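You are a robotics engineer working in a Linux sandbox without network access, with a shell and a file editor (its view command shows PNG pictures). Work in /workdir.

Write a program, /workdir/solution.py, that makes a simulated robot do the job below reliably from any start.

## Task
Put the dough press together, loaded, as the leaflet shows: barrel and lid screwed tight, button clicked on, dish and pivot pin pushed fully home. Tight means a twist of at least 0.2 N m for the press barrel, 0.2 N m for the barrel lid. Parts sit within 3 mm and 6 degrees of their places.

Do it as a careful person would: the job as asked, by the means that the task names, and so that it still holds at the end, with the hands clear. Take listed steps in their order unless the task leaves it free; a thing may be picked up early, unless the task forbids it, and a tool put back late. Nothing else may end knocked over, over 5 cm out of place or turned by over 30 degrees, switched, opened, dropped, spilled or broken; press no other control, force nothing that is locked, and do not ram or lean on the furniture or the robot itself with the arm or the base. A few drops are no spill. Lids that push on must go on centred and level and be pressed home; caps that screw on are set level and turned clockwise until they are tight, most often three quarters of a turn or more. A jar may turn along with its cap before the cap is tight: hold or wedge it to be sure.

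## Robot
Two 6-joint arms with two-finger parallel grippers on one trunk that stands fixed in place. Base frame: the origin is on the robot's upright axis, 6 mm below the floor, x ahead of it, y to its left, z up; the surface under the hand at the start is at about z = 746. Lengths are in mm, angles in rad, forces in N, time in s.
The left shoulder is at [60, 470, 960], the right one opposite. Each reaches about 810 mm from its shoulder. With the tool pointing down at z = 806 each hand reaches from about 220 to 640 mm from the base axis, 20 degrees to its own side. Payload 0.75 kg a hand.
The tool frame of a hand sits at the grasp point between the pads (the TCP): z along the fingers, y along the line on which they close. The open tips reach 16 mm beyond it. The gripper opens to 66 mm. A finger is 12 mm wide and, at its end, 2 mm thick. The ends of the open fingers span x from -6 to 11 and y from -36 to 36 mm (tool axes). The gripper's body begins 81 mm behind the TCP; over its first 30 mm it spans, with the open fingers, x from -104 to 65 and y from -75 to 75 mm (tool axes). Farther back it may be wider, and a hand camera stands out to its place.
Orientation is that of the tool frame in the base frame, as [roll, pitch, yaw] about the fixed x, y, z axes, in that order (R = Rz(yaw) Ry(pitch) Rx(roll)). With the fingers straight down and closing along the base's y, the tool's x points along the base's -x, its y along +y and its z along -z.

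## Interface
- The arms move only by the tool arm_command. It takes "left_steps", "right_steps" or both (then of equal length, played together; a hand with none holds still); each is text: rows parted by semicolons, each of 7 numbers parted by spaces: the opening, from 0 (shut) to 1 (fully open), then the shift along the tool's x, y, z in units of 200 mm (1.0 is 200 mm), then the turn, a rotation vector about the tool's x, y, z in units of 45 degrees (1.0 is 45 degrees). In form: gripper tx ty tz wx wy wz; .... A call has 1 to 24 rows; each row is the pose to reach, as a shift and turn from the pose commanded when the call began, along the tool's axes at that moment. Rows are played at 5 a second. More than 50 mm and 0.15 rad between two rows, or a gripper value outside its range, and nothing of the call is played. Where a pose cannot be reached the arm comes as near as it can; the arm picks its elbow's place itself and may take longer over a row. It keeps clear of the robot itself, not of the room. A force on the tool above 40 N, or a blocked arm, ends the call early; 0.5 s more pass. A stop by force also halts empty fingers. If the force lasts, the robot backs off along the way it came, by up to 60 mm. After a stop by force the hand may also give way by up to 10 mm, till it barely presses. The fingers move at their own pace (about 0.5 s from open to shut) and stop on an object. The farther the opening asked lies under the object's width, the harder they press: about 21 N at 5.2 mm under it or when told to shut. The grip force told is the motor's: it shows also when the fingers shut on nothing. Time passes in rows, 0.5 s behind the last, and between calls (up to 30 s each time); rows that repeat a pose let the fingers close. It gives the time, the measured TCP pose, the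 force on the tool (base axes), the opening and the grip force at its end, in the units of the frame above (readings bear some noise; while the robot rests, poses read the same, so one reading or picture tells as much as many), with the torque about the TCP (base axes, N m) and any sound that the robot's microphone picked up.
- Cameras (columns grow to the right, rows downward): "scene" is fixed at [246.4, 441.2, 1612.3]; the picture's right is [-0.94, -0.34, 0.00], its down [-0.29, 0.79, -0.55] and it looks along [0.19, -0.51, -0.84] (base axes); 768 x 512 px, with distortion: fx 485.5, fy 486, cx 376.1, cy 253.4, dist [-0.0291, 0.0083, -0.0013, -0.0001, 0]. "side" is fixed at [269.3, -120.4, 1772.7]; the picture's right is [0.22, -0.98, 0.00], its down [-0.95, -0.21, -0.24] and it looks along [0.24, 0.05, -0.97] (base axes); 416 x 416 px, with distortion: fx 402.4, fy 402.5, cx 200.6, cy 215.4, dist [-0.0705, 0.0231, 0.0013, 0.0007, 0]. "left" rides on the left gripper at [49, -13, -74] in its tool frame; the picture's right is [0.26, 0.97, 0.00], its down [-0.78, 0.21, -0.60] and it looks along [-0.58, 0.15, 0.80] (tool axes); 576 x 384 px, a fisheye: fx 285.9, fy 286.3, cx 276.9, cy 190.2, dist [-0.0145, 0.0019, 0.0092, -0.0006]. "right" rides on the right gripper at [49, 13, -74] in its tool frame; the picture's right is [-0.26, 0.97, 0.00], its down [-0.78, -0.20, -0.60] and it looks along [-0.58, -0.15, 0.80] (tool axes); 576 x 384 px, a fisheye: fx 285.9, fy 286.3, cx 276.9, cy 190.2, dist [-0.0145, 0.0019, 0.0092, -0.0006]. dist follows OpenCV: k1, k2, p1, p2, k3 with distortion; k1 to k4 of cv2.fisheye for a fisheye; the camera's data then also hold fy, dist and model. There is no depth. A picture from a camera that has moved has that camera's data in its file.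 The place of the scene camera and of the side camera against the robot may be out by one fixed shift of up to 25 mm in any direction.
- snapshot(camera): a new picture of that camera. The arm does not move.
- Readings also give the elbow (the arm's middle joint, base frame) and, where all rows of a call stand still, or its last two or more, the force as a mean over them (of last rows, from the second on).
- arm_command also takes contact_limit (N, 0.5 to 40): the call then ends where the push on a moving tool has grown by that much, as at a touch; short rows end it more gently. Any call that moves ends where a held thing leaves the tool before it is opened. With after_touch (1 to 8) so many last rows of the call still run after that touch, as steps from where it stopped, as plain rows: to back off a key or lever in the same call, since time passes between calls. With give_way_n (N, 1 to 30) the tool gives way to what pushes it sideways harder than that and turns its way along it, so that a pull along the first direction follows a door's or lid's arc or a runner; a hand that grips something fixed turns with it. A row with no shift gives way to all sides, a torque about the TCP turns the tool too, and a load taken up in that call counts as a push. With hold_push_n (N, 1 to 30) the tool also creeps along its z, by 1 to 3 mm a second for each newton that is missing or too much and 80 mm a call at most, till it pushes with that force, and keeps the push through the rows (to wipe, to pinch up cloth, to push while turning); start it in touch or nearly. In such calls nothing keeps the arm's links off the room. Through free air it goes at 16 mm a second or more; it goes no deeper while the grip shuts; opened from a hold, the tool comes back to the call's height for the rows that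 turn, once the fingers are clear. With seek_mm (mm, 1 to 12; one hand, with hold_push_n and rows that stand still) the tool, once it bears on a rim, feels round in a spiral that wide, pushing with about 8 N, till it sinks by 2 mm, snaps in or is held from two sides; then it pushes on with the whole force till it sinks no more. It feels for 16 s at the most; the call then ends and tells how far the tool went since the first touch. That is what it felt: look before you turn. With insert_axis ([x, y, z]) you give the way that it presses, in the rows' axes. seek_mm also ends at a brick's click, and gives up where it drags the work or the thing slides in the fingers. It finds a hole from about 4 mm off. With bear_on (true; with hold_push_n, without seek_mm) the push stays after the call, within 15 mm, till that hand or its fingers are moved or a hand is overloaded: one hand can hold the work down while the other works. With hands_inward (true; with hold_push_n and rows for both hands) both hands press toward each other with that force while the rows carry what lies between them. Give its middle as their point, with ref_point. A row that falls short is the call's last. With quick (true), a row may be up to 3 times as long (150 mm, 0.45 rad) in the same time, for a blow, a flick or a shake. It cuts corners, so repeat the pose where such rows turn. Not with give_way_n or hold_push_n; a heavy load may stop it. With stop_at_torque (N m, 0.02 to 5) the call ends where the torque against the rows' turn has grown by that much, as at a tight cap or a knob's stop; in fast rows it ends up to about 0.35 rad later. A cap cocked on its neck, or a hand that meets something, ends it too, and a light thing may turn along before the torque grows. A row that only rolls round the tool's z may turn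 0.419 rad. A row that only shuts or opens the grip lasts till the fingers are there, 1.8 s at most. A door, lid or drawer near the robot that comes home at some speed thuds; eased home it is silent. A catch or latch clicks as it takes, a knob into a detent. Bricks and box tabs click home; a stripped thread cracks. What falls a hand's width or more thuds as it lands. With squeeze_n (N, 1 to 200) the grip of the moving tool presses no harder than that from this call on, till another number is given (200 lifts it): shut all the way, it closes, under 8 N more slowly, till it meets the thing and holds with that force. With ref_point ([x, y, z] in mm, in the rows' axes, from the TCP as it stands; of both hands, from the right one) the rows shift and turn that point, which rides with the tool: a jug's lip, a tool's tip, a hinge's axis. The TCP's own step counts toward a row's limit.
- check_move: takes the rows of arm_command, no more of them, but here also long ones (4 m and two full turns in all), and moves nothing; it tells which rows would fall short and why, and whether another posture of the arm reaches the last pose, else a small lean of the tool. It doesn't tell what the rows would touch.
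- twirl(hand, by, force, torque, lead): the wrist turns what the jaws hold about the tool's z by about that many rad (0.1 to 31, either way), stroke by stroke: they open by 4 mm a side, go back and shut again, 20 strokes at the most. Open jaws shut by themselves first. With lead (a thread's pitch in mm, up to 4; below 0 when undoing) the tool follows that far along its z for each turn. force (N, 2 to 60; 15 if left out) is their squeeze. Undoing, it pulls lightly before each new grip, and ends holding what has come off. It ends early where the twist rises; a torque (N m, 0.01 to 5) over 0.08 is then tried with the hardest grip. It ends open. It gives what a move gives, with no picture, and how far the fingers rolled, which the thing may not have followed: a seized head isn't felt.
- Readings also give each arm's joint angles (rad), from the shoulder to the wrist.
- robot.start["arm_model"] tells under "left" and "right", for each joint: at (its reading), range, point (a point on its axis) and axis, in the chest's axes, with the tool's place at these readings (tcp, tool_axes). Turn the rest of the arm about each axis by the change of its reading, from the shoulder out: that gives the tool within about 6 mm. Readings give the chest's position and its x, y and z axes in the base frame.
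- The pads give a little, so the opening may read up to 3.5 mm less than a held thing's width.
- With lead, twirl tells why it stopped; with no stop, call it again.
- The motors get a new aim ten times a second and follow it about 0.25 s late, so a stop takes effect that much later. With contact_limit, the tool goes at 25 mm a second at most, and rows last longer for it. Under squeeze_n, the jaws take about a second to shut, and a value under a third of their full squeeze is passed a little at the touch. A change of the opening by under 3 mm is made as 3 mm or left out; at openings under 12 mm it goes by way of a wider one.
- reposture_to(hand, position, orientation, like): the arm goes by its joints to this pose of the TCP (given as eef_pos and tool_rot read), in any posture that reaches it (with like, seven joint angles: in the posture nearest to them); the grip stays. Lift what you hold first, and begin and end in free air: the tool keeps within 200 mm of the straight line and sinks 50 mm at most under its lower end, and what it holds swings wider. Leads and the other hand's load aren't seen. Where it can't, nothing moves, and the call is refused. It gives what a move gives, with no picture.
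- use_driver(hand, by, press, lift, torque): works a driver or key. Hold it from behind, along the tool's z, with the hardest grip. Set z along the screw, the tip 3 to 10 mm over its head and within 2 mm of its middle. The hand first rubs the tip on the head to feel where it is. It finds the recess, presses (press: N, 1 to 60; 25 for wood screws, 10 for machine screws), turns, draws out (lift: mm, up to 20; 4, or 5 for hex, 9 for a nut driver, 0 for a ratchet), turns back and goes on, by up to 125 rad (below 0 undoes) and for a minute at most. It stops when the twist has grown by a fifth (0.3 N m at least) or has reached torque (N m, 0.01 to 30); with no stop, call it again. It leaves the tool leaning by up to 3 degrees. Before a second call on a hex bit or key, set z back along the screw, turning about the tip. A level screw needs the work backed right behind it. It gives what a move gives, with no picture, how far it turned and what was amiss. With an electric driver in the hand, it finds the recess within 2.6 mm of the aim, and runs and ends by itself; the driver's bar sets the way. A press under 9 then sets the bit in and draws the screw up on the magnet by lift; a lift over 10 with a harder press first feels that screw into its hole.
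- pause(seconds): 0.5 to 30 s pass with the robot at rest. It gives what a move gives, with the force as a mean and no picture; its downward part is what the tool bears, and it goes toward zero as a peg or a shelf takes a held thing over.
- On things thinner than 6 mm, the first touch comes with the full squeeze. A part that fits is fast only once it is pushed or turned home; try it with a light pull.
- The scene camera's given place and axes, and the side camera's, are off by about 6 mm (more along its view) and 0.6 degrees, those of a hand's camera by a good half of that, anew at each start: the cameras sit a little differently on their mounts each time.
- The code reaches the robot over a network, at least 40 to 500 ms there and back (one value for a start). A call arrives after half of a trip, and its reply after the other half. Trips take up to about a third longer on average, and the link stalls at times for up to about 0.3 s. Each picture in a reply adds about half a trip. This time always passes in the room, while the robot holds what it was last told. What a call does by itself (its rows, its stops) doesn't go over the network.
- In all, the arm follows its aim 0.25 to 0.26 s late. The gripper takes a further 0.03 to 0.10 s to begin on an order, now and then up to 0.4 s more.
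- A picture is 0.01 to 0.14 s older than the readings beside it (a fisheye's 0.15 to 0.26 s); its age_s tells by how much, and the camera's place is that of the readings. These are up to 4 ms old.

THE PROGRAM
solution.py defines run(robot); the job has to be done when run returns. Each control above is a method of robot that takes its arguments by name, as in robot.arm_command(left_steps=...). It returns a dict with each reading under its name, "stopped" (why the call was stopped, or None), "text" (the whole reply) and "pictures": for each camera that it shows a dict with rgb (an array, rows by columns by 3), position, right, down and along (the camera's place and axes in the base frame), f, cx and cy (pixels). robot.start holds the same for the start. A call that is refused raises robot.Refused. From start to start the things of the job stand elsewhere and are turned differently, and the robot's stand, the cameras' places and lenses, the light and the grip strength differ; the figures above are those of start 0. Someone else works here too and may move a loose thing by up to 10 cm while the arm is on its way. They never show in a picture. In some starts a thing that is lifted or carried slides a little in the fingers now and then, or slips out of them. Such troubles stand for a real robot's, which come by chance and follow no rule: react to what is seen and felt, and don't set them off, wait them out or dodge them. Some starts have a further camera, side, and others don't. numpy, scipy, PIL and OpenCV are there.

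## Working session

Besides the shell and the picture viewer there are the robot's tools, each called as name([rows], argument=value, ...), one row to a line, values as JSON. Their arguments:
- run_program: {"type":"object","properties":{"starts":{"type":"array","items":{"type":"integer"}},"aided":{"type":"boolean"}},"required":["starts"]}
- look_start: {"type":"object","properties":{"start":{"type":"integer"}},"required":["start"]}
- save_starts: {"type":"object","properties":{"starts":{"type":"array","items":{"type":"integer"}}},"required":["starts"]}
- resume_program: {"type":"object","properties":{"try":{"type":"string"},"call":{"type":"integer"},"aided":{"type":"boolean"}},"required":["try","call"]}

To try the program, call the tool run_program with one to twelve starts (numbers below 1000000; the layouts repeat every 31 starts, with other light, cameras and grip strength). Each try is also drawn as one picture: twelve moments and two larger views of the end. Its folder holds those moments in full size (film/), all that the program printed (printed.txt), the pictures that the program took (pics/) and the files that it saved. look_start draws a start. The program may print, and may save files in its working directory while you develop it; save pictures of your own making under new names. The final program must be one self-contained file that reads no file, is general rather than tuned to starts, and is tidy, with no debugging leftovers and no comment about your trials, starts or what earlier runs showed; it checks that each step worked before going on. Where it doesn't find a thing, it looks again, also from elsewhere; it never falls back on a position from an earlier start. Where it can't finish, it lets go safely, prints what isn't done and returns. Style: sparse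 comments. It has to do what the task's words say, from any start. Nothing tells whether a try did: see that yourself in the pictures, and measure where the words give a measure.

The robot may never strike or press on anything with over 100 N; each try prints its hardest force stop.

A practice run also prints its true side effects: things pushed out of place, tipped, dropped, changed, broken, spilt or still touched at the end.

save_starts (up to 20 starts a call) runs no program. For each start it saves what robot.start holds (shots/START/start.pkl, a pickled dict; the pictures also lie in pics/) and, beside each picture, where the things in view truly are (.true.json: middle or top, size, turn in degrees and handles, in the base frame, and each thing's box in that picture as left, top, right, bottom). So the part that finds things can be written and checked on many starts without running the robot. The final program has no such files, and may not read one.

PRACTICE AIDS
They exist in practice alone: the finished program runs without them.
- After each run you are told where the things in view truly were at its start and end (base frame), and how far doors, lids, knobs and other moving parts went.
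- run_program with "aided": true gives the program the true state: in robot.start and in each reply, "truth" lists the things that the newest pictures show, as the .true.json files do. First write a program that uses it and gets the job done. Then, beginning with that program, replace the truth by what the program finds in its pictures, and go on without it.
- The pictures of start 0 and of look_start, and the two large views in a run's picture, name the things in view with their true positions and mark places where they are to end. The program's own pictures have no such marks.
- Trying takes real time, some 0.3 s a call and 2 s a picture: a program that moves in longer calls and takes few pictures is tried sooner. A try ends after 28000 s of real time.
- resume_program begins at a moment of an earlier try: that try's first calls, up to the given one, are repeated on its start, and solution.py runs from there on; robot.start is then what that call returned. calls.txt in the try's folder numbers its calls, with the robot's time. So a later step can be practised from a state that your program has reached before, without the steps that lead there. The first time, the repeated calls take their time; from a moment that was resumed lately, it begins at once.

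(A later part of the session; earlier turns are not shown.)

run_program(starts=[1,3,4,5,6,10], aided=true)

```text
start 1: the program ran to its end; ended at 1209 s after 592 calls; force stops 0; side effects: none; picture: runs/025_start1/film.png
truly, at the start (base frame, mm): dough press stand middle [454.0, 145.0, 837.0], turned -36.0 degrees; catch dish middle [336.0, 417.0, 743.0], turned 70.0 degrees; noodle die middle [281.0, 46.0, 741.0], turned 34.0 degrees; dough roll middle [475.0, 403.0, 759.0], turned -81.0 degrees; plunger middle [328.0, -47.0, 763.0], turned -103.0 degrees; press lever middle [507.0, -109.0, 745.0], turned -78.0 degrees; pivot pin middle [433.0, -94.0, 748.0], turned -84.0 degrees; press barrel middle [238.0, 292.0, 763.0], turned -14.0 degrees; barrel lid middle [265.0, -144.0, 744.0], turned -89.0 degrees; thrust button middle [606.0, -121.0, 742.0], turned 138.0 degrees; pin cradle middle [431.0, -95.0, 742.0], turned -83.0 degrees; dough saucer middle [475.0, 403.0, 741.0], turned -81.0 degrees; blue tiffin tin middle [542.0, -358.0, 755.0], turned 6.0 degrees; leaflet middle [726.0, 107.0, 867.0], turned -83.0 degrees
truly, at the end (base frame, mm): dough press stand middle [420.0, 68.0, 837.0], turned -53.0 degrees; catch dish middle [407.0, 85.0, 762.0], turned -53.0 degrees; noodle die middle [410.0, 88.0, 806.0], turned -54.0 degrees; dough roll middle [475.0, 403.0, 759.0], turned -81.0 degrees; plunger middle [337.0, -86.0, 763.0], turned -104.0 degrees; press lever middle [488.0, -175.0, 745.0], turned 0.0 degrees; pivot pin middle [433.0, -94.0, 748.0], turned -85.0 degrees; press barrel middle [238.0, 292.0, 763.0], turned -14.0 degrees; barrel lid middle [265.0, -144.0, 744.0], turned -89.0 degrees; thrust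 button middle [606.0, -121.0, 742.0], turned 138.0 degrees; pink tray middle [355.0, -474.0, 749.0], turned -84.0 degrees; dough saucer middle [475.0, 403.0, 741.0], turned -81.0 degrees; folded teal t-shirt middle [338.0, 621.0, 764.0]; folded grey t-shirt middle [334.0, 614.0, 744.0]; blue tiffin tin middle [542.0, -358.0, 755.0], turned 6.0 degrees; tiffin lid middle [559.0, -518.0, 748.0], turned -84.0 degrees
Gave up because the die is not in its place. Not done: the die, the barrel, the dough, the plunger, the lid, the button, the lever, the pin.

start 3: the program ran to its end; ended at 1066 s after 621 calls; force stops 0; side effects: none; picture: runs/025_start3/film.png
truly, at the start (base frame, mm): dough press stand middle [478.0, 78.0, 851.0], turned -113.0 degrees; catch dish middle [317.0, 337.0, 757.0], turned -101.0 degrees; noodle die middle [448.0, 322.0, 756.0], turned 70.0 degrees; dough roll middle [470.0, 469.0, 773.0], turned -81.0 degrees; plunger middle [329.0, 77.0, 777.0], turned -89.0 degrees; press lever middle [635.0, -22.0, 760.0], turned -84.0 degrees; pivot pin middle [533.0, -102.0, 762.0], turned -75.0 degrees; press barrel middle [576.0, 358.0, 777.0], turned 70.0 degrees; barrel lid middle [411.0, -94.0, 758.0], turned 22.0 degrees; thrust button middle [340.0, -27.0, 757.0], turned 124.0 degrees; pin cradle middle [531.0, -103.0, 756.0], turned -74.0 degrees; dough saucer middle [470.0, 469.0, 755.0], turned -81.0 degrees; leaflet middle [785.0, 196.0, 881.0], turned -93.0 degrees; pink tray middle [458.0, -397.0, 763.0], turned -83.0 degrees
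truly, at the end (base frame, mm): dough press stand middle [395.0, 61.0, 851.0], turned -97.0 degrees; catch dish middle [382.0, 84.0, 772.0], turned -97.0 degrees; noodle die middle [403.0, 82.0, 821.0], turned 173.0 degrees; dough roll middle [470.0, 469.0, 773.0], turned -81.0 degrees; plunger middle [279.0, 194.0, 777.0], turned -89.0 degrees; press lever middle [635.0, -22.0, 760.0], turned -84.0 degrees; pivot pin middle [533.0, -102.0, 762.0], turned -75.0 degrees; press barrel middle [576.0, 358.0, 777.0], turned 70.0 degrees; barrel lid middle [411.0, -94.0, 758.0], turned 22.0 degrees; thrust button middle [324.0, -89.0, 757.0], turned 125.0 degrees; dough saucer middle [470.0, 469.0, 755.0], turned -81.0 degrees; pink tray middle [458.0, -397.0, 763.0], turned -83.0 degrees; folded teal t-shirt middle [431.0, 698.0, 778.0]; folded grey t-shirt middle [427.0, 691.0, 758.0]; tiffin lid middle [662.0, -438.0, 762.0], turned -83.0 degrees; blue tiffin tin middle [643.0, -280.0, 769.0], turned 7.0 degrees
Gave up because the die is not in its place. Not done: the die, the barrel, the dough, the plunger, the lid, the button, the lever, the pin.

start 4: the program ran to its end; ended at 1219 s after 704 calls; force stops 0; side effects: press die on the floor; press barrel on the floor; picture: runs/025_start4/film.png
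truly, at the start (base frame, mm): dough press stand middle [474.0, 119.0, 835.0], turned -156.0 degrees; catch dish middle [423.0, 331.0, 740.0], turned 158.0 degrees; noodle die middle [318.0, 210.0, 739.0], turned 140.0 degrees; dough roll middle [557.0, 281.0, 757.0], turned -96.0 degrees; plunger middle [332.0, -106.0, 760.0], turned 17.0 degrees; press lever middle [610.0, -126.0, 743.0], turned -89.0 degrees; pivot pin middle [327.0, -196.0, 746.0], turned -101.0 degrees; press barrel middle [648.0, 35.0, 761.0], turned -93.0 degrees; barrel lid middle [464.0, -76.0, 741.0], turned 65.0 degrees; thrust button middle [377.0, -46.0, 740.0], turned 82.0 degrees; pin cradle middle [324.0, -197.0, 740.0], turned -100.0 degrees; dough saucer middle [557.0, 281.0, 738.0], turned -96.0 degrees
truly, at the end (base frame, mm): dough press stand middle [400.0, 31.0, 835.0], turned -104.0 degrees; catch dish middle [390.0, 56.0, 755.0], turned 76.0 degrees; noodle die middle [235.0, 354.0, -1.0], turned -173.0 degrees; dough roll middle [557.0, 281.0, 757.0], turned -96.0 degrees; plunger middle [332.0, -106.0, 760.0], turned 17.0 degrees; press lever middle [610.0, -126.0, 743.0], turned -89.0 degrees; pivot pin middle [327.0, -196.0, 746.0], turned -101.0 degrees; press barrel middle [984.0, 650.0, 20.0], turned 136.0 degrees; barrel lid middle [460.0, -122.0, 741.0], turned 64.0 degrees; thrust button middle [401.0, -91.0, 740.0], turned 37.0 degrees; folded teal t-shirt middle [560.0, 522.0, 761.0]; folded grey t-shirt middle [554.0, 517.0, 741.0]; pink tray middle [339.0, -550.0, 747.0], turned -96.0 degrees; blue tiffin tin middle [547.0, -478.0, 753.0], turned -6.0 degrees; dough saucer middle [557.0, 281.0, 738.0], turned -96.0 degrees; tiffin lid middle [529.0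, -637.0, 746.0], turned -96.0 degrees
Gave up because the barrel is not to be seen. Not done: the barrel, the dough, the plunger, the lid, the button, the lever, the pin.

start 5: the program ran to its end; ended at 499 s after 276 calls; force stops 1, the hardest at 40 N; side effects: press dish is still touched; picture: runs/025_start5/film.png
truly, at the start (base frame, mm): dough press stand middle [428.0, 53.0, 847.0], turned 84.0 degrees; catch dish middle [521.0, 240.0, 752.0], turned 94.0 degrees; noodle die middle [342.0, 374.0, 751.0], turned -101.0 degrees; dough roll middle [462.0, 365.0, 769.0], turned -96.0 degrees; plunger middle [297.0, 159.0, 772.0], turned -87.0 degrees; press lever middle [552.0, -161.0, 755.0], turned -99.0 degrees; pivot pin middle [456.0, -167.0, 758.0], turned -126.0 degrees; press barrel middle [378.0, 245.0, 772.0], turned -93.0 degrees; barrel lid middle [273.0, -168.0, 753.0], turned 11.0 degrees; thrust button middle [275.0, 43.0, 752.0], turned 93.0 degrees; pin cradle middle [454.0, -166.0, 752.0], turned -125.0 degrees; dough saucer middle [462.0, 365.0, 750.0], turned -96.0 degrees
truly, at the end (base frame, mm): dough press stand middle [438.0, 74.0, 847.0], turned -40.0 degrees; catch dish middle [378.0, 35.0, 785.0], turned -40.0 degrees; noodle die middle [342.0, 374.0, 751.0], turned -101.0 degrees; dough roll middle [462.0, 365.0, 769.0], turned -96.0 degrees; plunger middle [290.0, 134.0, 772.0], turned -86.0 degrees; press lever middle [552.0, -161.0, 755.0], turned -99.0 degrees; pivot pin middle [456.0, -167.0, 758.0], turned -126.0 degrees; press barrel middle [379.0, 287.0, 782.0], turned 15.0 degrees; barrel lid middle [273.0, -168.0, 753.0], turned 11.0 degrees; thrust button middle [245.0, -87.0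, 752.0], turned 32.0 degrees; pin cradle middle [454.0, -166.0, 752.0], turned -125.0 degrees; dough saucer middle [462.0, 365.0, 750.0], turned -96.0 degrees; folded teal t-shirt middle [502.0, 596.0, 773.0]; folded grey t-shirt middle [496.0, 590.0, 753.0]; leaflet middle [744.0, 47.0, 876.0], turned -98.0 degrees; blue tiffin tin middle [514.0, -404.0, 765.0], turned -5.0 degrees
Gave up because no free way for the right arm. Not done: the dish, the die, the barrel, the dough, the plunger, the lid, the button, the lever, the pin.
FAILED Blocked('no free way for the right arm')

start 6: the program ran to its end; ended at 391 s after 208 calls; force stops 1, the hardest at 40 N; side effects: press dish is still touched; picture: runs/025_start6/film.png
truly, at the start (base frame, mm): dough press stand middle [546.0, 27.0, 844.0], turned -85.0 degrees; catch dish middle [291.0, 255.0, 749.0], turned 170.0 degrees; noodle die middle [402.0, 37.0, 748.0], turned -41.0 degrees; dough roll middle [423.0, 233.0, 766.0], turned -104.0 degrees; plunger middle [291.0, -33.0, 769.0], turned -118.0 degrees; press lever middle [516.0, -252.0, 752.0], turned -76.0 degrees; pivot pin middle [314.0, -253.0, 755.0], turned -89.0 degrees; press barrel middle [270.0, 64.0, 769.0], turned 158.0 degrees; barrel lid middle [398.0, -176.0, 750.0], turned -109.0 degrees; thrust button middle [289.0, -144.0, 749.0], turned 148.0 degrees; pin cradle middle [312.0, -254.0, 749.0], turned -88.0 degrees; dough saucer middle [423.0, 233.0, 747.0], turned -104.0 degrees
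truly, at the end (base frame, mm): dough press stand middle [408.0, 28.0, 844.0], turned -36.0 degrees; catch dish middle [412.0, -438.0, 933.0], turned -90.0 degrees; noodle die middle [323.0, 134.0, 748.0], turned 14.0 degrees; dough roll middle [423.0, 233.0, 766.0], turned -104.0 degrees; plunger middle [249.0, -15.0, 769.0], turned -97.0 degrees; press lever middle [516.0, -252.0, 752.0], turned -76.0 degrees; pivot pin middle [314.0, -253.0, 755.0], turned -89.0 degrees; press barrel middle [248.0, 88.0, 779.0], turned 15.0 degrees; barrel lid middle [398.0, -176.0, 750.0], turned -109.0 degrees; thrust button middle [289.0, -144.0, 749.0], turned 148.0 degrees; folded teal t-shirt middle [459.0, 478.0, 770.0]; folded grey t-shirt middle [453.0, 472.0, 750.0]; blue tiffin tin middle [499.0, -521.0, 762.0], turned -3.0 degrees; pink tray middle [295.0, -604.0, 756.0], turned -93.0 degrees; pin cradle middle [312.0, -254.0, 749.0], turned -88.0 degrees; dough saucer middle [423.0, 233.0, 747.0], turned -104.0 degrees
Gave up because no free way for the right arm. Not done: the dish, the die, the barrel, the dough, the plunger, the lid, the button, the lever, the pin.

start 10: the program ran to its end; ended at 636 s after 365 calls; force stops 1, the hardest at 40 N; side effects: press dish is still touched; picture: runs/025_start10/film.png
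truly, at the start (base frame, mm): dough press stand middle [464.0, 6.0, 851.0], turned -93.0 degrees; catch dish middle [316.0, 68.0, 757.0], turned -69.0 degrees; noodle die middle [386.0, 222.0, 756.0], turned -91.0 degrees; dough roll middle [584.0, 285.0, 773.0], turned -94.0 degrees; plunger middle [325.0, -126.0, 777.0], turned 132.0 degrees; press lever middle [581.0, -217.0, 760.0], turned -72.0 degrees; pivot pin middle [359.0, -238.0, 762.0], turned -62.0 degrees; press barrel middle [507.0, 166.0, 777.0], turned -61.0 degrees; barrel lid middle [473.0, -182.0, 758.0], turned -94.0 degrees; thrust button middle [587.0, 164.0, 757.0], turned -128.0 degrees; pin cradle middle [357.0, -241.0, 756.0], turned -61.0 degrees; dough saucer middle [584.0, 285.0, 755.0], turned -94.0 degrees; blue tiffin tin middle [542.0, -476.0, 769.0], turned -3.0 degrees; pink tray middle [339.0, -560.0, 763.0], turned -93.0 degrees; leaflet middle [762.0, 77.0, 881.0], turned -94.0 degrees
truly, at the end (base frame, mm): dough press stand middle [385.0, 16.0, 851.0], turned -73.0 degrees; catch dish middle [358.0, 32.0, 792.0], turned -72.0 degrees; noodle die middle [386.0, 222.0, 756.0], turned -91.0 degrees; dough roll middle [584.0, 285.0, 773.0], turned -94.0 degrees; plunger middle [325.0, -126.0, 777.0], turned 132.0 degrees; press lever middle [581.0, -217.0, 760.0], turned -72.0 degrees; pivot pin middle [359.0, -238.0, 762.0], turned -62.0 degrees; press barrel middle [507.0, 166.0, 777.0], turned -61.0 degrees; barrel lid middle [473.0, -182.0, 758.0], turned -94.0 degrees; thrust button middle [587.0, 164.0, 757.0], turned -128.0 degrees; folded teal t-shirt middle [499.0, 523.0, 778.0]; folded grey t-shirt middle [493.0, 517.0, 758.0]; pin cradle middle [357.0,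 -241.0, 756.0], turned -61.0 degrees; dough saucer middle [584.0, 285.0, 755.0], turned -94.0 degrees; leaflet middle [762.0, 77.0, 881.0], turned -94.0 degrees
Gave up because no free way for the right arm. Not done: the dish, the die, the barrel, the dough, the plunger, the lid, the button, the lever, the pin.
FAILED Blocked('no free way for the right arm')
```

```bash
cd /workdir && for n in 10 1; do echo "### $n"; awk '/===== the dish/,/CHECKPOINT slide|TROUBLE/' runs/025_start$n/out.txt | cut -c1-190 | sed 's/  */ /g' | head -48; done
```

```text
### 10
93 ===== the dish
93 FETCH dish left tilt -0.00 cost 0.18 seat 0.07 0.05
94 travel right [ 380. -440. 977.1] q [ 0.1 -0.2 2.08 0.02 1.06 0.11] vias 0 miss [ 0.23 -0.28 -0.29] w 66.10 
95 travel left [295. 231.4 813.96] q [-0.77 0.25 2.15 -0.03 0.76 0.81] vias 0 miss [-0.48 -0.14 -0.31] w 65.90 
96 fit ['dish'] score 0.88 n 233 moved [1.29 0.7 2.05] [ 0.21 -0.05 -0.79]
97 glide left [296.8 232.09 810.01] miss [-0.56 -0.97 -0.8 ] [-0.11 -0.08 0.09] F [ 0.1 -1.1 2.8] [0.13 0.13 0.07] w 65.90 
98 glide left [296.8 232.09 779.01] miss [0.34 0.39 0.08] [ 0.16 0.02 -0.19] F [ 0.8 -1.7 3.6] [ 0.17 0.15 -0.07] w 65.90 
99 glide left [296.8 232.09 771.01] miss [0.05 0.83 0.32] [ 0.19 0.15 -0.29] F [ 1.1 -0.6 4.1] [ 0.2 0.12 -0.05] w 65.90 
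100 grip left 0 55.10 33.00 
101 glide left [296.8 232.09 816.01] miss [-0.45 0.01 -0.61] [-0.14 0.02 0.23] F [ 0.2 1.2 -5.8] [-0.15 -0.16 0.03] w 55.10 
102 held dish score 0.53 0.45 n 177 moved [-1. -0.19 0.82] [-0.19 0.03 -0.3 ] wide 0.53 0.45 [-1.01 -0.19 0.84] [-0.22 0.02 -0.31]
103 travel left [251.74 5.95 823.92] q [-1.16 0.67 1.36 -0.04 1.12 -1.42] vias 1 miss [ 0.82 -0.79 -0.32] w 55.10 
104 glide left [249.86 5.41 789.95] miss [ 0.69 0.88 -0.3 ] [0.31 0.34 0.01] F [ 1.2 -2.6 2.3] [0.19 0.08 0.01] w 55.10 
105 held dish score 0.54 0.46 n 182 moved [-0.11 -0.01 0.11] [ 0.13 -0.09 -0.1 ] wide 0.54 0.46 [-0.11 -0. 0.1 ] [ 0.15 -0.08 -0.09]
105 fit ['stand'] score 0.75 n 261 moved [-0.26 1.27 1.07] [-0.16 -0.07 0.11]
106 glide left [254.34 7.86 790.7 ] miss [-0.08 0.2 -0.51] [ 0.03 0.08 -0.13] F [ 4.3 -10.3 -2.8] [0.15 0.11 0.01] w 55.10 
107 held dish score 0.53 0.45 n 177 moved [ 0.09 -0. -0.11] [ 0.16 0.05 -0.02] wide 0.54 0.45 [ 0.1 -0.01 -0.13] [ 0.17 0.06 -0.02]
107 fit ['stand'] score 0.72 n 248 moved [-0.46 0.89 1.33] [-0.15 -0. 0.08]
108 glide left [259.04 8.91 790.62] miss [ 0.47 1.2 -0.92] [ 0.14 -0.16 -0.08] F [-4.3 7.8 1.1] [-0.17 -0.12 -0.03] w 55.10 
109 glide left [260.96 9.46 790.47] miss [ 0.07 0.95 -0.48] [ 0.2 -0.15 -0.08] F [-4.1 9.7 0.6] [-0.19 -0.1 -0.04] w 55.10 
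109 TRUE dish [ -0.5 -88.9 28. ] yaw 0 tilt 0 [19. 37.]
110 glide left [274.39 13.37 785.28] miss [ 0.17 -0.71 1.12] [-0.41 -0.08 -0.14] F [-3.8 7.9 2.6] [0.15 0.03 0. ] w 55.10 
111 glide left [304.21 21.86 785.28] miss [-0.05 -0.11 0.98] [-0.11 0.11 0.24] F [-6.6 8.4 1.6] [-0.14 -0.18 0. ] w 55.10 
112 glide left [323.44 27.34 785.28] miss [ 0.06 -0.46 0.57] [-0.17 0.17 0.38] F [-6.4 9.2 1.2] [-0.14 -0.07 -0.02] w 55.10 
113 glide left [325.85 28.02 785.28] miss [ 0.08 -0.46 0.57] [-0.16 0.17 0.39] F [-6.1 9.2 0.4] [-0.14 -0.1 0. ] w 55.10 
113 TRUE dish [ -0.2 -22.4 24. ] yaw 1 tilt 0 [15. 33.]
114 glide left [328.25 28.71 785.28] miss [-1.81 -1.05 0.57] [-0.05 0.2 0.39] F [-7. 9.1 1.7] [-0.13 -0.24 0.07] w 55.10 
114 TRUE dish [ 0.1 -21.5 24. ] yaw 1 tilt 0 [15. 33.]
115 glide left [330.66 29.39 785.28] miss [-3.91 -2.11 1.14] [-0.1 0.42 0.34] F [-8.7 8. 1.8] [-0.11 -0.27 0.05] w 55.10 
115 TRUE dish [ 0.1 -21.5 24. ] yaw 1 tilt 0 [15. 33.]
116 glide left [333.06 30.08 785.28] miss [-6.2 -2.88 1.22] [-0.01 0.55 0.34] F [-10.6 8.6 2.6] [-0.11 -0.32 0.1 ] w 55.10 
116 TRUE dish [ 0.1 -21.5 24. ] yaw 1 tilt 0 [15. 33.]
117 glide left [335.47 30.76 785.28] miss [-8.69 -3.31 1.08] [0.06 0.75 0.31] F [-9.6 6.2 3.9] [ 0.1 -0.1 0.14] w 55.10 
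117 TRUE dish [ 0.1 -21.5 24. ] yaw 1 tilt 0 [15. 33.]
119 grip left 66.00 66.10 0.00 
120 glide left [326.55 27.11 832.66] miss [ 0.43 -0.07 1.74] [-0.12 -0.17 0.07] F [ 0. 0.5 -4.7] [-0.24 -0.1 0.03] w 66.10 
120 TRUE dish [ 0.1 -21.5 24. ] yaw 1 tilt 0 [15. 32.]
121 travel left [380. 440. 977.1] q [-0.09 -0.19 2.07 -0.01 1.11 -0.08] vias 1 miss [ 0.66 -0.72 -0.26] w 66.10 
122 travel right [313.8 28.88 877.3 ] q [ 1.16 0.68 1.18 -0.18 1.09 0.92] vias 1 miss [0.13 0.21 0.15] w 66.10 
123 fit ['stand'] score 0.77 n 444 moved [-0.27 -0.61 0.17] [ 0.05 -0.03 -0.1 ]
123 fit ['dish'] score 0.83 n 137 moved [-2.58 -0.76 2.07] [-0.14 -0.06 0.52]
123 SEEN dish [ 0. -2.69 2.08] [ 0.02 -0.16 0.52] 0.83
123 TRUE dish [ 0.1 -21.5 24. ] yaw 1 tilt 0 [15. 32.]
123 TRUE stand [384.6 45.01 748. ] -74.00 tilt 0
123 TROUBLE Trouble('the dish is not in its place') slide_dish_in>unfit
### 1
139 ===== the dish
139 FETCH dish left tilt -0.00 cost 0.18 seat 0.08 0.08
140 travel right [ 380. -440. 963.44] q [ 0.08 -0.17 2.1 0.06 1.05 0.21] vias 0 miss [0.77 1.07 1.48] w 65.50 
141 travel left [377.47 398.5 805.15] q [-0.24 0.25 2.2 0.06 0.69 0.15] vias 0 miss [0.38 1.27 0.4 ] w 65.30 
142 fit ['dish'] score 0.96 n 150 moved [ 1.47 1.64 -1.89] [-0.02 0.09 0.1 ]
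143 glide left [378.96 400.21 797.27] miss [-0.05 -0.35 0.12] [ 0.05 -0.01 -0.18] F [ 1.9 -1.6 3.6] [0.07 0.2 0.02] w 65.30 
144 glide left [378.96 400.21 766.27] miss [-0.31 0.12 -0.01] [-0.13 0.27 0.03] F [ 0.2 -0.5 3.4] [0.09 0.22 0.01] w 65.30 
145 glide left [378.96 400.21 758.27] miss [0.66 0.02 0.75] [-0.17 -0.01 0.19] F [ 1.8 -0.6 2.3] [0.06 0.24 0.02] w 65.30 
146 grip left 0 55.00 33.20 
147 glide left [378.96 400.21 803.27] miss [ 0.86 -0.18 0.48] [ 0.21 -0.11 -0.05] F [-0.7 1.3 -5.8] [-0.08 -0.24 0.01] w 55.00 
148 held dish score 0.81 0.57 n 178 moved [ 0.5 -0.09 1.75] [ 0.06 0.62 -0.14] wide 0.79 0.57 [ 0.41 -0.06 1.84] [ 0.03 0.8 -0.21]
149 travel left [300.61 -5.61 811.23] q [-1.12 0.79 1.18 0.05 1.17 1.46] vias 1 miss [-1.39 1.07 -0.61] w 55.00 
150 glide left [299.01 -6.75 777.26] miss [-1.14 1.72 1.43] [0.19 0.01 0.51] F [-0.3 2. 5.7] [ 0.5 -0.04 0.1 ] w 55.00 
151 held dish score 0.58 0.46 n 128 moved [-0.23 -0.02 0.28] [-0.33 0.86 -0.01] wide 0.67 0.46 [-1.31 0.26 1.04] [-0.58 2.92 -0.95]
151 fit ['stand'] score 0.92 n 48 moved [1.13 0.8 0.21] [ 0.06 -0.07 -0.02]
152 glide left [304.51 -2.89 777.21] miss [-1.16 0.43 -3.5 ] [ 0.39 0.02 -0.03] F [-5.2 10.6 0.2] [-0.19 -0.12 -0.04] w 55.00 
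153 held dish score 0.61 0.47 n 134 moved [-0.32 0.14 0.3 ] [-0.13 0.5 -0.23] wide 0.62 0.46 [-0.9 0.21 0.77] [-0.8 1.84 -0.8 ]
153 fit ['stand'] score 1.00 n 57 moved [0.92 0.8 0.19] [ 0.01 0.01 -0.03]
154 glide left [308.67 0.4 777.38] miss [-0.82 -0.28 1.1 ] [-0.06 -0.03 -0.03] F [ 3.6 -8.8 -3.6] [-0.05 -0.03 0.02] w 55.00 
155 glide left [310.3 1.56 777.23] miss [0.49 0.7 0.11] [-0.09 0.36 -0.15] F [ 0. -0.4 1.7] [0.06 0.01 0.01] w 55.00 
155 TRUE dish [ 0.6 -88.6 27. ] yaw 0 tilt 2 [17. 37.]
156 glide left [321.71 9.66 772.08] miss [-3.13 -3.34 1.1 ] [-0.07 0.08 0.29] F [-2.4 -1.7 4.4] [0.29 0. 0.16] w 55.00 
157 glide left [346.94 27.67 772.08] miss [-2.15 -2.63 0.77] [-0.23 -0.14 0.27] F [ 2.6 -8.1 -2.2] [0.23 0.12 0.15] w 55.00 
158 glide left [363.22 39.29 772.08] miss [-1.97 -2.36 0.89] [-0.47 -0.12 0.23] F [ 5.4 -10. -2.1] [0.26 0.22 0.15] w 55.00 
159 glide left [365.26 40.74 772.08] miss [-1.49 -2.3 0.99] [-0.48 -0.13 0.23] F [ 3.1 -7. -3.6] [0.15 0.17 0.11] w 55.00 
159 TRUE dish [ 1.5 -24.5 24. ] yaw 0 tilt 0 [15. 33.]
160 glide left [367.29 42.19 772.08] miss [-2.02 -2.56 0.99] [-0.49 -0.14 0.23] F [ 2.1 -5.6 -3.7] [0.04 0.07 0.14] w 55.00 
160 TRUE dish [ 1.3 -23.1 24. ] yaw 0 tilt 0 [15. 33.]
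161 glide left [369.33 43.64 772.08] miss [-3.04 -3.21 1.09] [-0.49 -0.14 0.23] F [ 0.2 -5.2 -3.1] [0.12 0.01 0.18] w 55.00 
161 TRUE dish [ 1. -21.7 24. ] yaw 0 tilt 0 [15. 33.]
162 glide left [371.36 45.1 772.08] miss [-5.07 -4.68 1.12] [-0.56 -0.05 0.29] F [-1.6 -4.8 -2. ] [ 0.22 -0.1 0.18] w 55.00 
162 TRUE dish [ 1. -21.7 24. ] yaw 0 tilt 0 [15. 33.]
163 glide left [373.4 46.55 772.08] miss [-7.09 -6.14 1.13] [-0.59 0. 0.29] F [ 0.5 -8.2 -0.6] [ 0.27 -0.14 0.24] w 55.00 
163 TRUE dish [ 1. -21.7 24. ] yaw 0 tilt 0 [15. 33.]
165 grip left 66.00 65.90 0.20 
166 glide left [366.6 40.62 818.25] miss [ 0.83 -0.61 -0.47] [-0.12 -0.03 -0.02] F [-1. 0.6 -4.1] [-0.26 -0.09 -0.02] w 65.90 
166 TRUE dish [ 1. -21.7 24. ] yaw 0 tilt 0 [15. 32.]
167 travel left [380. 440. 963.44] q [-0.12 -0.18 2.12 0.09 1.04 -0.08] vias 1 miss [ 3.15 -0.52 1.46] w 65.90 
168 travel right [359.14 41.57 858.39] q [ 1.05 0.79 1.03 -0.04 1.09 0.56] vias 0 miss [-0.25 -0.94 -0.9 ] w 65.50 
169 fit ['stand'] score 0.79 n 467 moved [-0.04 -0.47 1.06] [ 0.04 -0.09 -0.31]
169 fit ['dish'] score 0.87 n 141 moved [-1.5 -2.39 2.09] [-0.2 -0.01 0.13]
169 SEEN dish [ 1.06 -2.58 2.1 ] [-0.11 -0.17 0.13] 0.87
169 TRUE dish [ 1. -21.7 24. ] yaw 0 tilt 0 [15. 32.]
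169 TRUE stand [416.19 82.3 734. ] -55.00 tilt 0
169 TROUBLE Trouble('the dish is not in its place') slide_dish_in>unfit
```

```bash
cd /workdir && awk '/TROUBLE/{c++} c==1' runs/025_start10/out.txt | grep -vE "fit |LOCATE|calibration" | cut -c1-190 | sed 's/  */ /g' | tail -14; grep -hE "TROUBLE|SEEN|STOP" runs/025_start{1,3,4}/out.txt | cut -c1-170 | sed 's/  */ /g'; python3 tools/show.py 025_start3
```

```text
155 travel left [438.29 324.93 996.2 ] q [-0.37 0.09 1.69 0.02 1.26 -0.33] vias 0 miss [-0.13 -0. -0.79] w 66.10 
157 travel left [ 256.81 324.65 1017.05] q [-0.58 -0.32 2.05 -0.08 1.51 -0.49] vias 0 miss [0.24 0.43 0.65] w 66.10 
159 travel left [329.51 80.69 858.45] q [-0.95 0.36 1.83 -0.03 0.62 0.02] vias 0 miss [-0.05 -0.73 -0.17] w 66.10 
161 travel left [363.33 236.39 849.06] q [-0.64 0.25 2. -0.03 0.83 0.02] vias 0 miss [-0.94 -0.21 0.54] w 66.10 
162 FETCH dish right tilt -0.00 cost 0.99 seat 0.05 0.05
163 travel left [380. 440. 977.38] q [-0.09 -0.19 2.07 -0.01 1.11 -0.08] vias 0 miss [-0.02 -0.62 -0.14] w 66.10 
164 travel right [326.56 29.97 830.55] q [1.07 0.9 0.89 0.04 1.33 0.8 ] vias 2 miss [-1.54 0.78 -0.23] w 66.10 
166 glide right [326.93 26.21 824.71] miss [-0.35 -0.23 -0.38] [-0.09 0.21 -0.18] F [ 7.7 14.3 -1. ] [-0.15 0.1 0.02] w 66.10 
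167 glide right [326.93 26.21 793.71] miss [0.68 0.1 0.58] [ 0.03 -0.08 -0.1 ] F [1.5 4.1 2.3] [-0.16 0.13 -0.04] w 66.10 
168 glide right [326.93 26.21 785.71] miss [ 0.14 0. -0.43] [-0.1 -0.04 0.22] F [1.4 3.1 2.4] [-0.13 0.11 0. ] w 66.10 
169 grip right 0 55.10 32.70 
170 glide right [326.93 26.21 830.71] miss [ -2.43 -3.04 -12.32] [-0.83 0.49 0.35] F [ 1.4 3.5 -10.5] [0.27 0.15 0.11] w 55.10 
171 held dish score 0.26 0.20 n 86 moved [ 2.68 -0.28 5.93] [-1.2 -0.18 -0.27] wide 0.39 0.30 [-0.5 0.21 2.12] [-0.69 16.95 -0.2 ]
172 STOP stopped in row 4 (right hand): the force on the tool passed its limit at 40 N (the readings are from after the stop); the commanded pose is now the measured one
169 SEEN dish [ 1.06 -2.58 2.1 ] [-0.11 -0.17 0.13] 0.87
169 TROUBLE Trouble('the dish is not in its place') slide_dish_in>unfit
237 SEEN dish [-0.16 14.63 0.35] [-0.18 0.08 0.84] 0.61
266 TROUBLE Trouble('the die is not in its place') seat_die>offset_seen>unfit
329 TROUBLE Trouble('the die is not in its place') seat_die>offset_seen>unfit
394 TROUBLE Trouble('the die is not in its place') seat_die>offset_seen>unfit
459 TROUBLE Trouble('the die is not in its place') seat_die>offset_seen>unfit
527 TROUBLE Trouble('the die is not in its place') seat_die>offset_seen>unfit
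590 TROUBLE Trouble('the die is not in its place') seat_die>offset_seen>unfit
133 SEEN dish [ 1.41 -13. 2.07] [-0.14 0.05 0.07] 0.90
133 TROUBLE Trouble('the dish is not in its place') slide_dish_in>unfit
197 SEEN dish [ 0.02 -2.65 2.28] [0.14 0.11 0.4 ] 0.93
197 TROUBLE Trouble('the dish is not in its place') slide_dish_in>unfit
261 SEEN dish [ 1.49 -2.5 2.19] [0.13 0.15 0.11] 0.91
288 TROUBLE Trouble('the die is not in its place') seat_die>offset_seen>unfit
353 TROUBLE Trouble('the die is not in its place') seat_die>offset_seen>unfit
418 TROUBLE Trouble('the die is not in its place') seat_die>offset_seen>unfit
486 TROUBLE Trouble('the die is not in its place') seat_die>offset_seen>unfit
554 TROUBLE Trouble('the die is not in its place') seat_die>offset_seen>unfit
619 TROUBLE Trouble('the die is not in its place') seat_die>offset_seen>unfit
140 SEEN dish [ 1.25 -2.55 1.94] [-0.18 -0.22 0.07] 0.92
140 TROUBLE Trouble('the dish is not in its place') slide_dish_in>unfit
207 SEEN dish [ 1.23 -2.43 2.05] [-0.12 -0.17 0.14] 0.87
234 TROUBLE Trouble('the die is not in its place') seat_die>offset_seen>unfit
298 TROUBLE Trouble('the die is not in its place') seat_die>offset_seen>unfit
359 SEEN die [-0.13 0.05 -0.58] [-0.09 0.04 0.2 ] 0.61
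395 SEEN barrel [-0.36 -1.22 -0.04] [-0.45 0.15 0. ] 0.90
439 STOP stopped in row 6 (left hand): the held thing left the tool; the commanded pose is now the measured one
439 TROUBLE Stopped('the left arm stopped: stopped in row 6 (left hand): the held thing left the tool; the commanded pose is now the measured one') screw_barrel_on>lower>
494 TROUBLE Trouble('the barrel is not to be seen') take_stock>look_around>locate
546 TROUBLE Trouble('the barrel is not to be seen') take_stock>look_around>locate
599 TROUBLE Trouble('the barrel is not to be seen') take_stock>look_around>locate
651 TROUBLE Trouble('the barrel is not to be seen') take_stock>look_around>locate
703 TROUBLE Trouble('the barrel is not to be seen') take_stock>look_around>locate
025_start3 4l8 6l1 8l1 10l1 12l1 14l1 17r1 19r1 21r1 23r1 25r1 27r21 29r6 31r9 33r19 35r13 37r8 40l7 42l4 44l9 46l9 48l12 50l12 52l1 58l1 67r1 73r1 82l1 94l1 96l1 98l1 100l1 103r1 105r1 107r1 111l1 117l1 120l2 122l2 133l2 137l1 139l1 142r1 144r1 146r3 148r4 150r3 152r2 154r2 156r0 159l1 161l3 163l2 165l3 167l3 169l4 171l1 177l1 180l2 182l2 197l2 201l1 203l1 206r1 208r1 210r3 212r4 214r3 216r2 218r2 220r0 223l1 225l3 227l2 229l3 231l3 233l4 235l1 241l1 244l2 246l2 261l2 264l1 270l1 273l2 275l2 283l2 285l2 288r2 293l1 295l1 298r1 300r1 302r4 304r4 306r4 308r4 310r3 312r2 315l4 317l3 319l2 321l3 323l3 325l3 327l1 329l1 335l1 338l2 340l2 348l2 350l2 353r2 358l1 360l1 363r1 365r1 367r6 369r4 371r4 373r4 375r3 377r2 380l3 382l3 384l2 386l3 388l2 390l3 392l1 394l1 400l1 403l2 405l2 413l2 415l2 418r2 423l1 425l1 428r1 430r1 432r5 434r5 436r4 438r4 440r3 442r1 445l3 447l4 449l2 451l3 453l2 455l3 457l1 459l1 465l1 468l2 470l2 481l2 483l2 486r2 491l1 493l1 496r1 498r1 500r4 502r5 504r4 506r4 508r3 510r1 513l3 515l4 517l2 519l3 521l3 523l3 525l1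 527l1 533l1 536l2 538l2 549l2 551l2 554r2 559l1 561l1 564r1 566r1 568r4 570r4 572r4 574r4 576r3 578r2 581l3 583l4 585l2 587l3 589l3 591l3 593l1 595l1 601l1 604l2 606l2 614l2 616l2 619r2
```

```bash
cd /workdir && ls && wc -l src/*.py
```

```text
dev
pics
runs
shots
solution.py
src
start0
tools
v
  114 src/a_math.py
  215 src/b_solids.py
   39 src/c_hand.py
  222 src/d_track.py
  174 src/e_arm.py
   55 src/f_calibration.py
   86 src/g_parts.py
  102 src/h_bench.py
   97 src/i_sight.py
  154 src/ia_survey.py
  182 src/j_handling.py
  281 src/k_steps.py
  187 src/l_stand.py
   66 src/m_run.py
   80 src/y_debug.py
 2054 total
```

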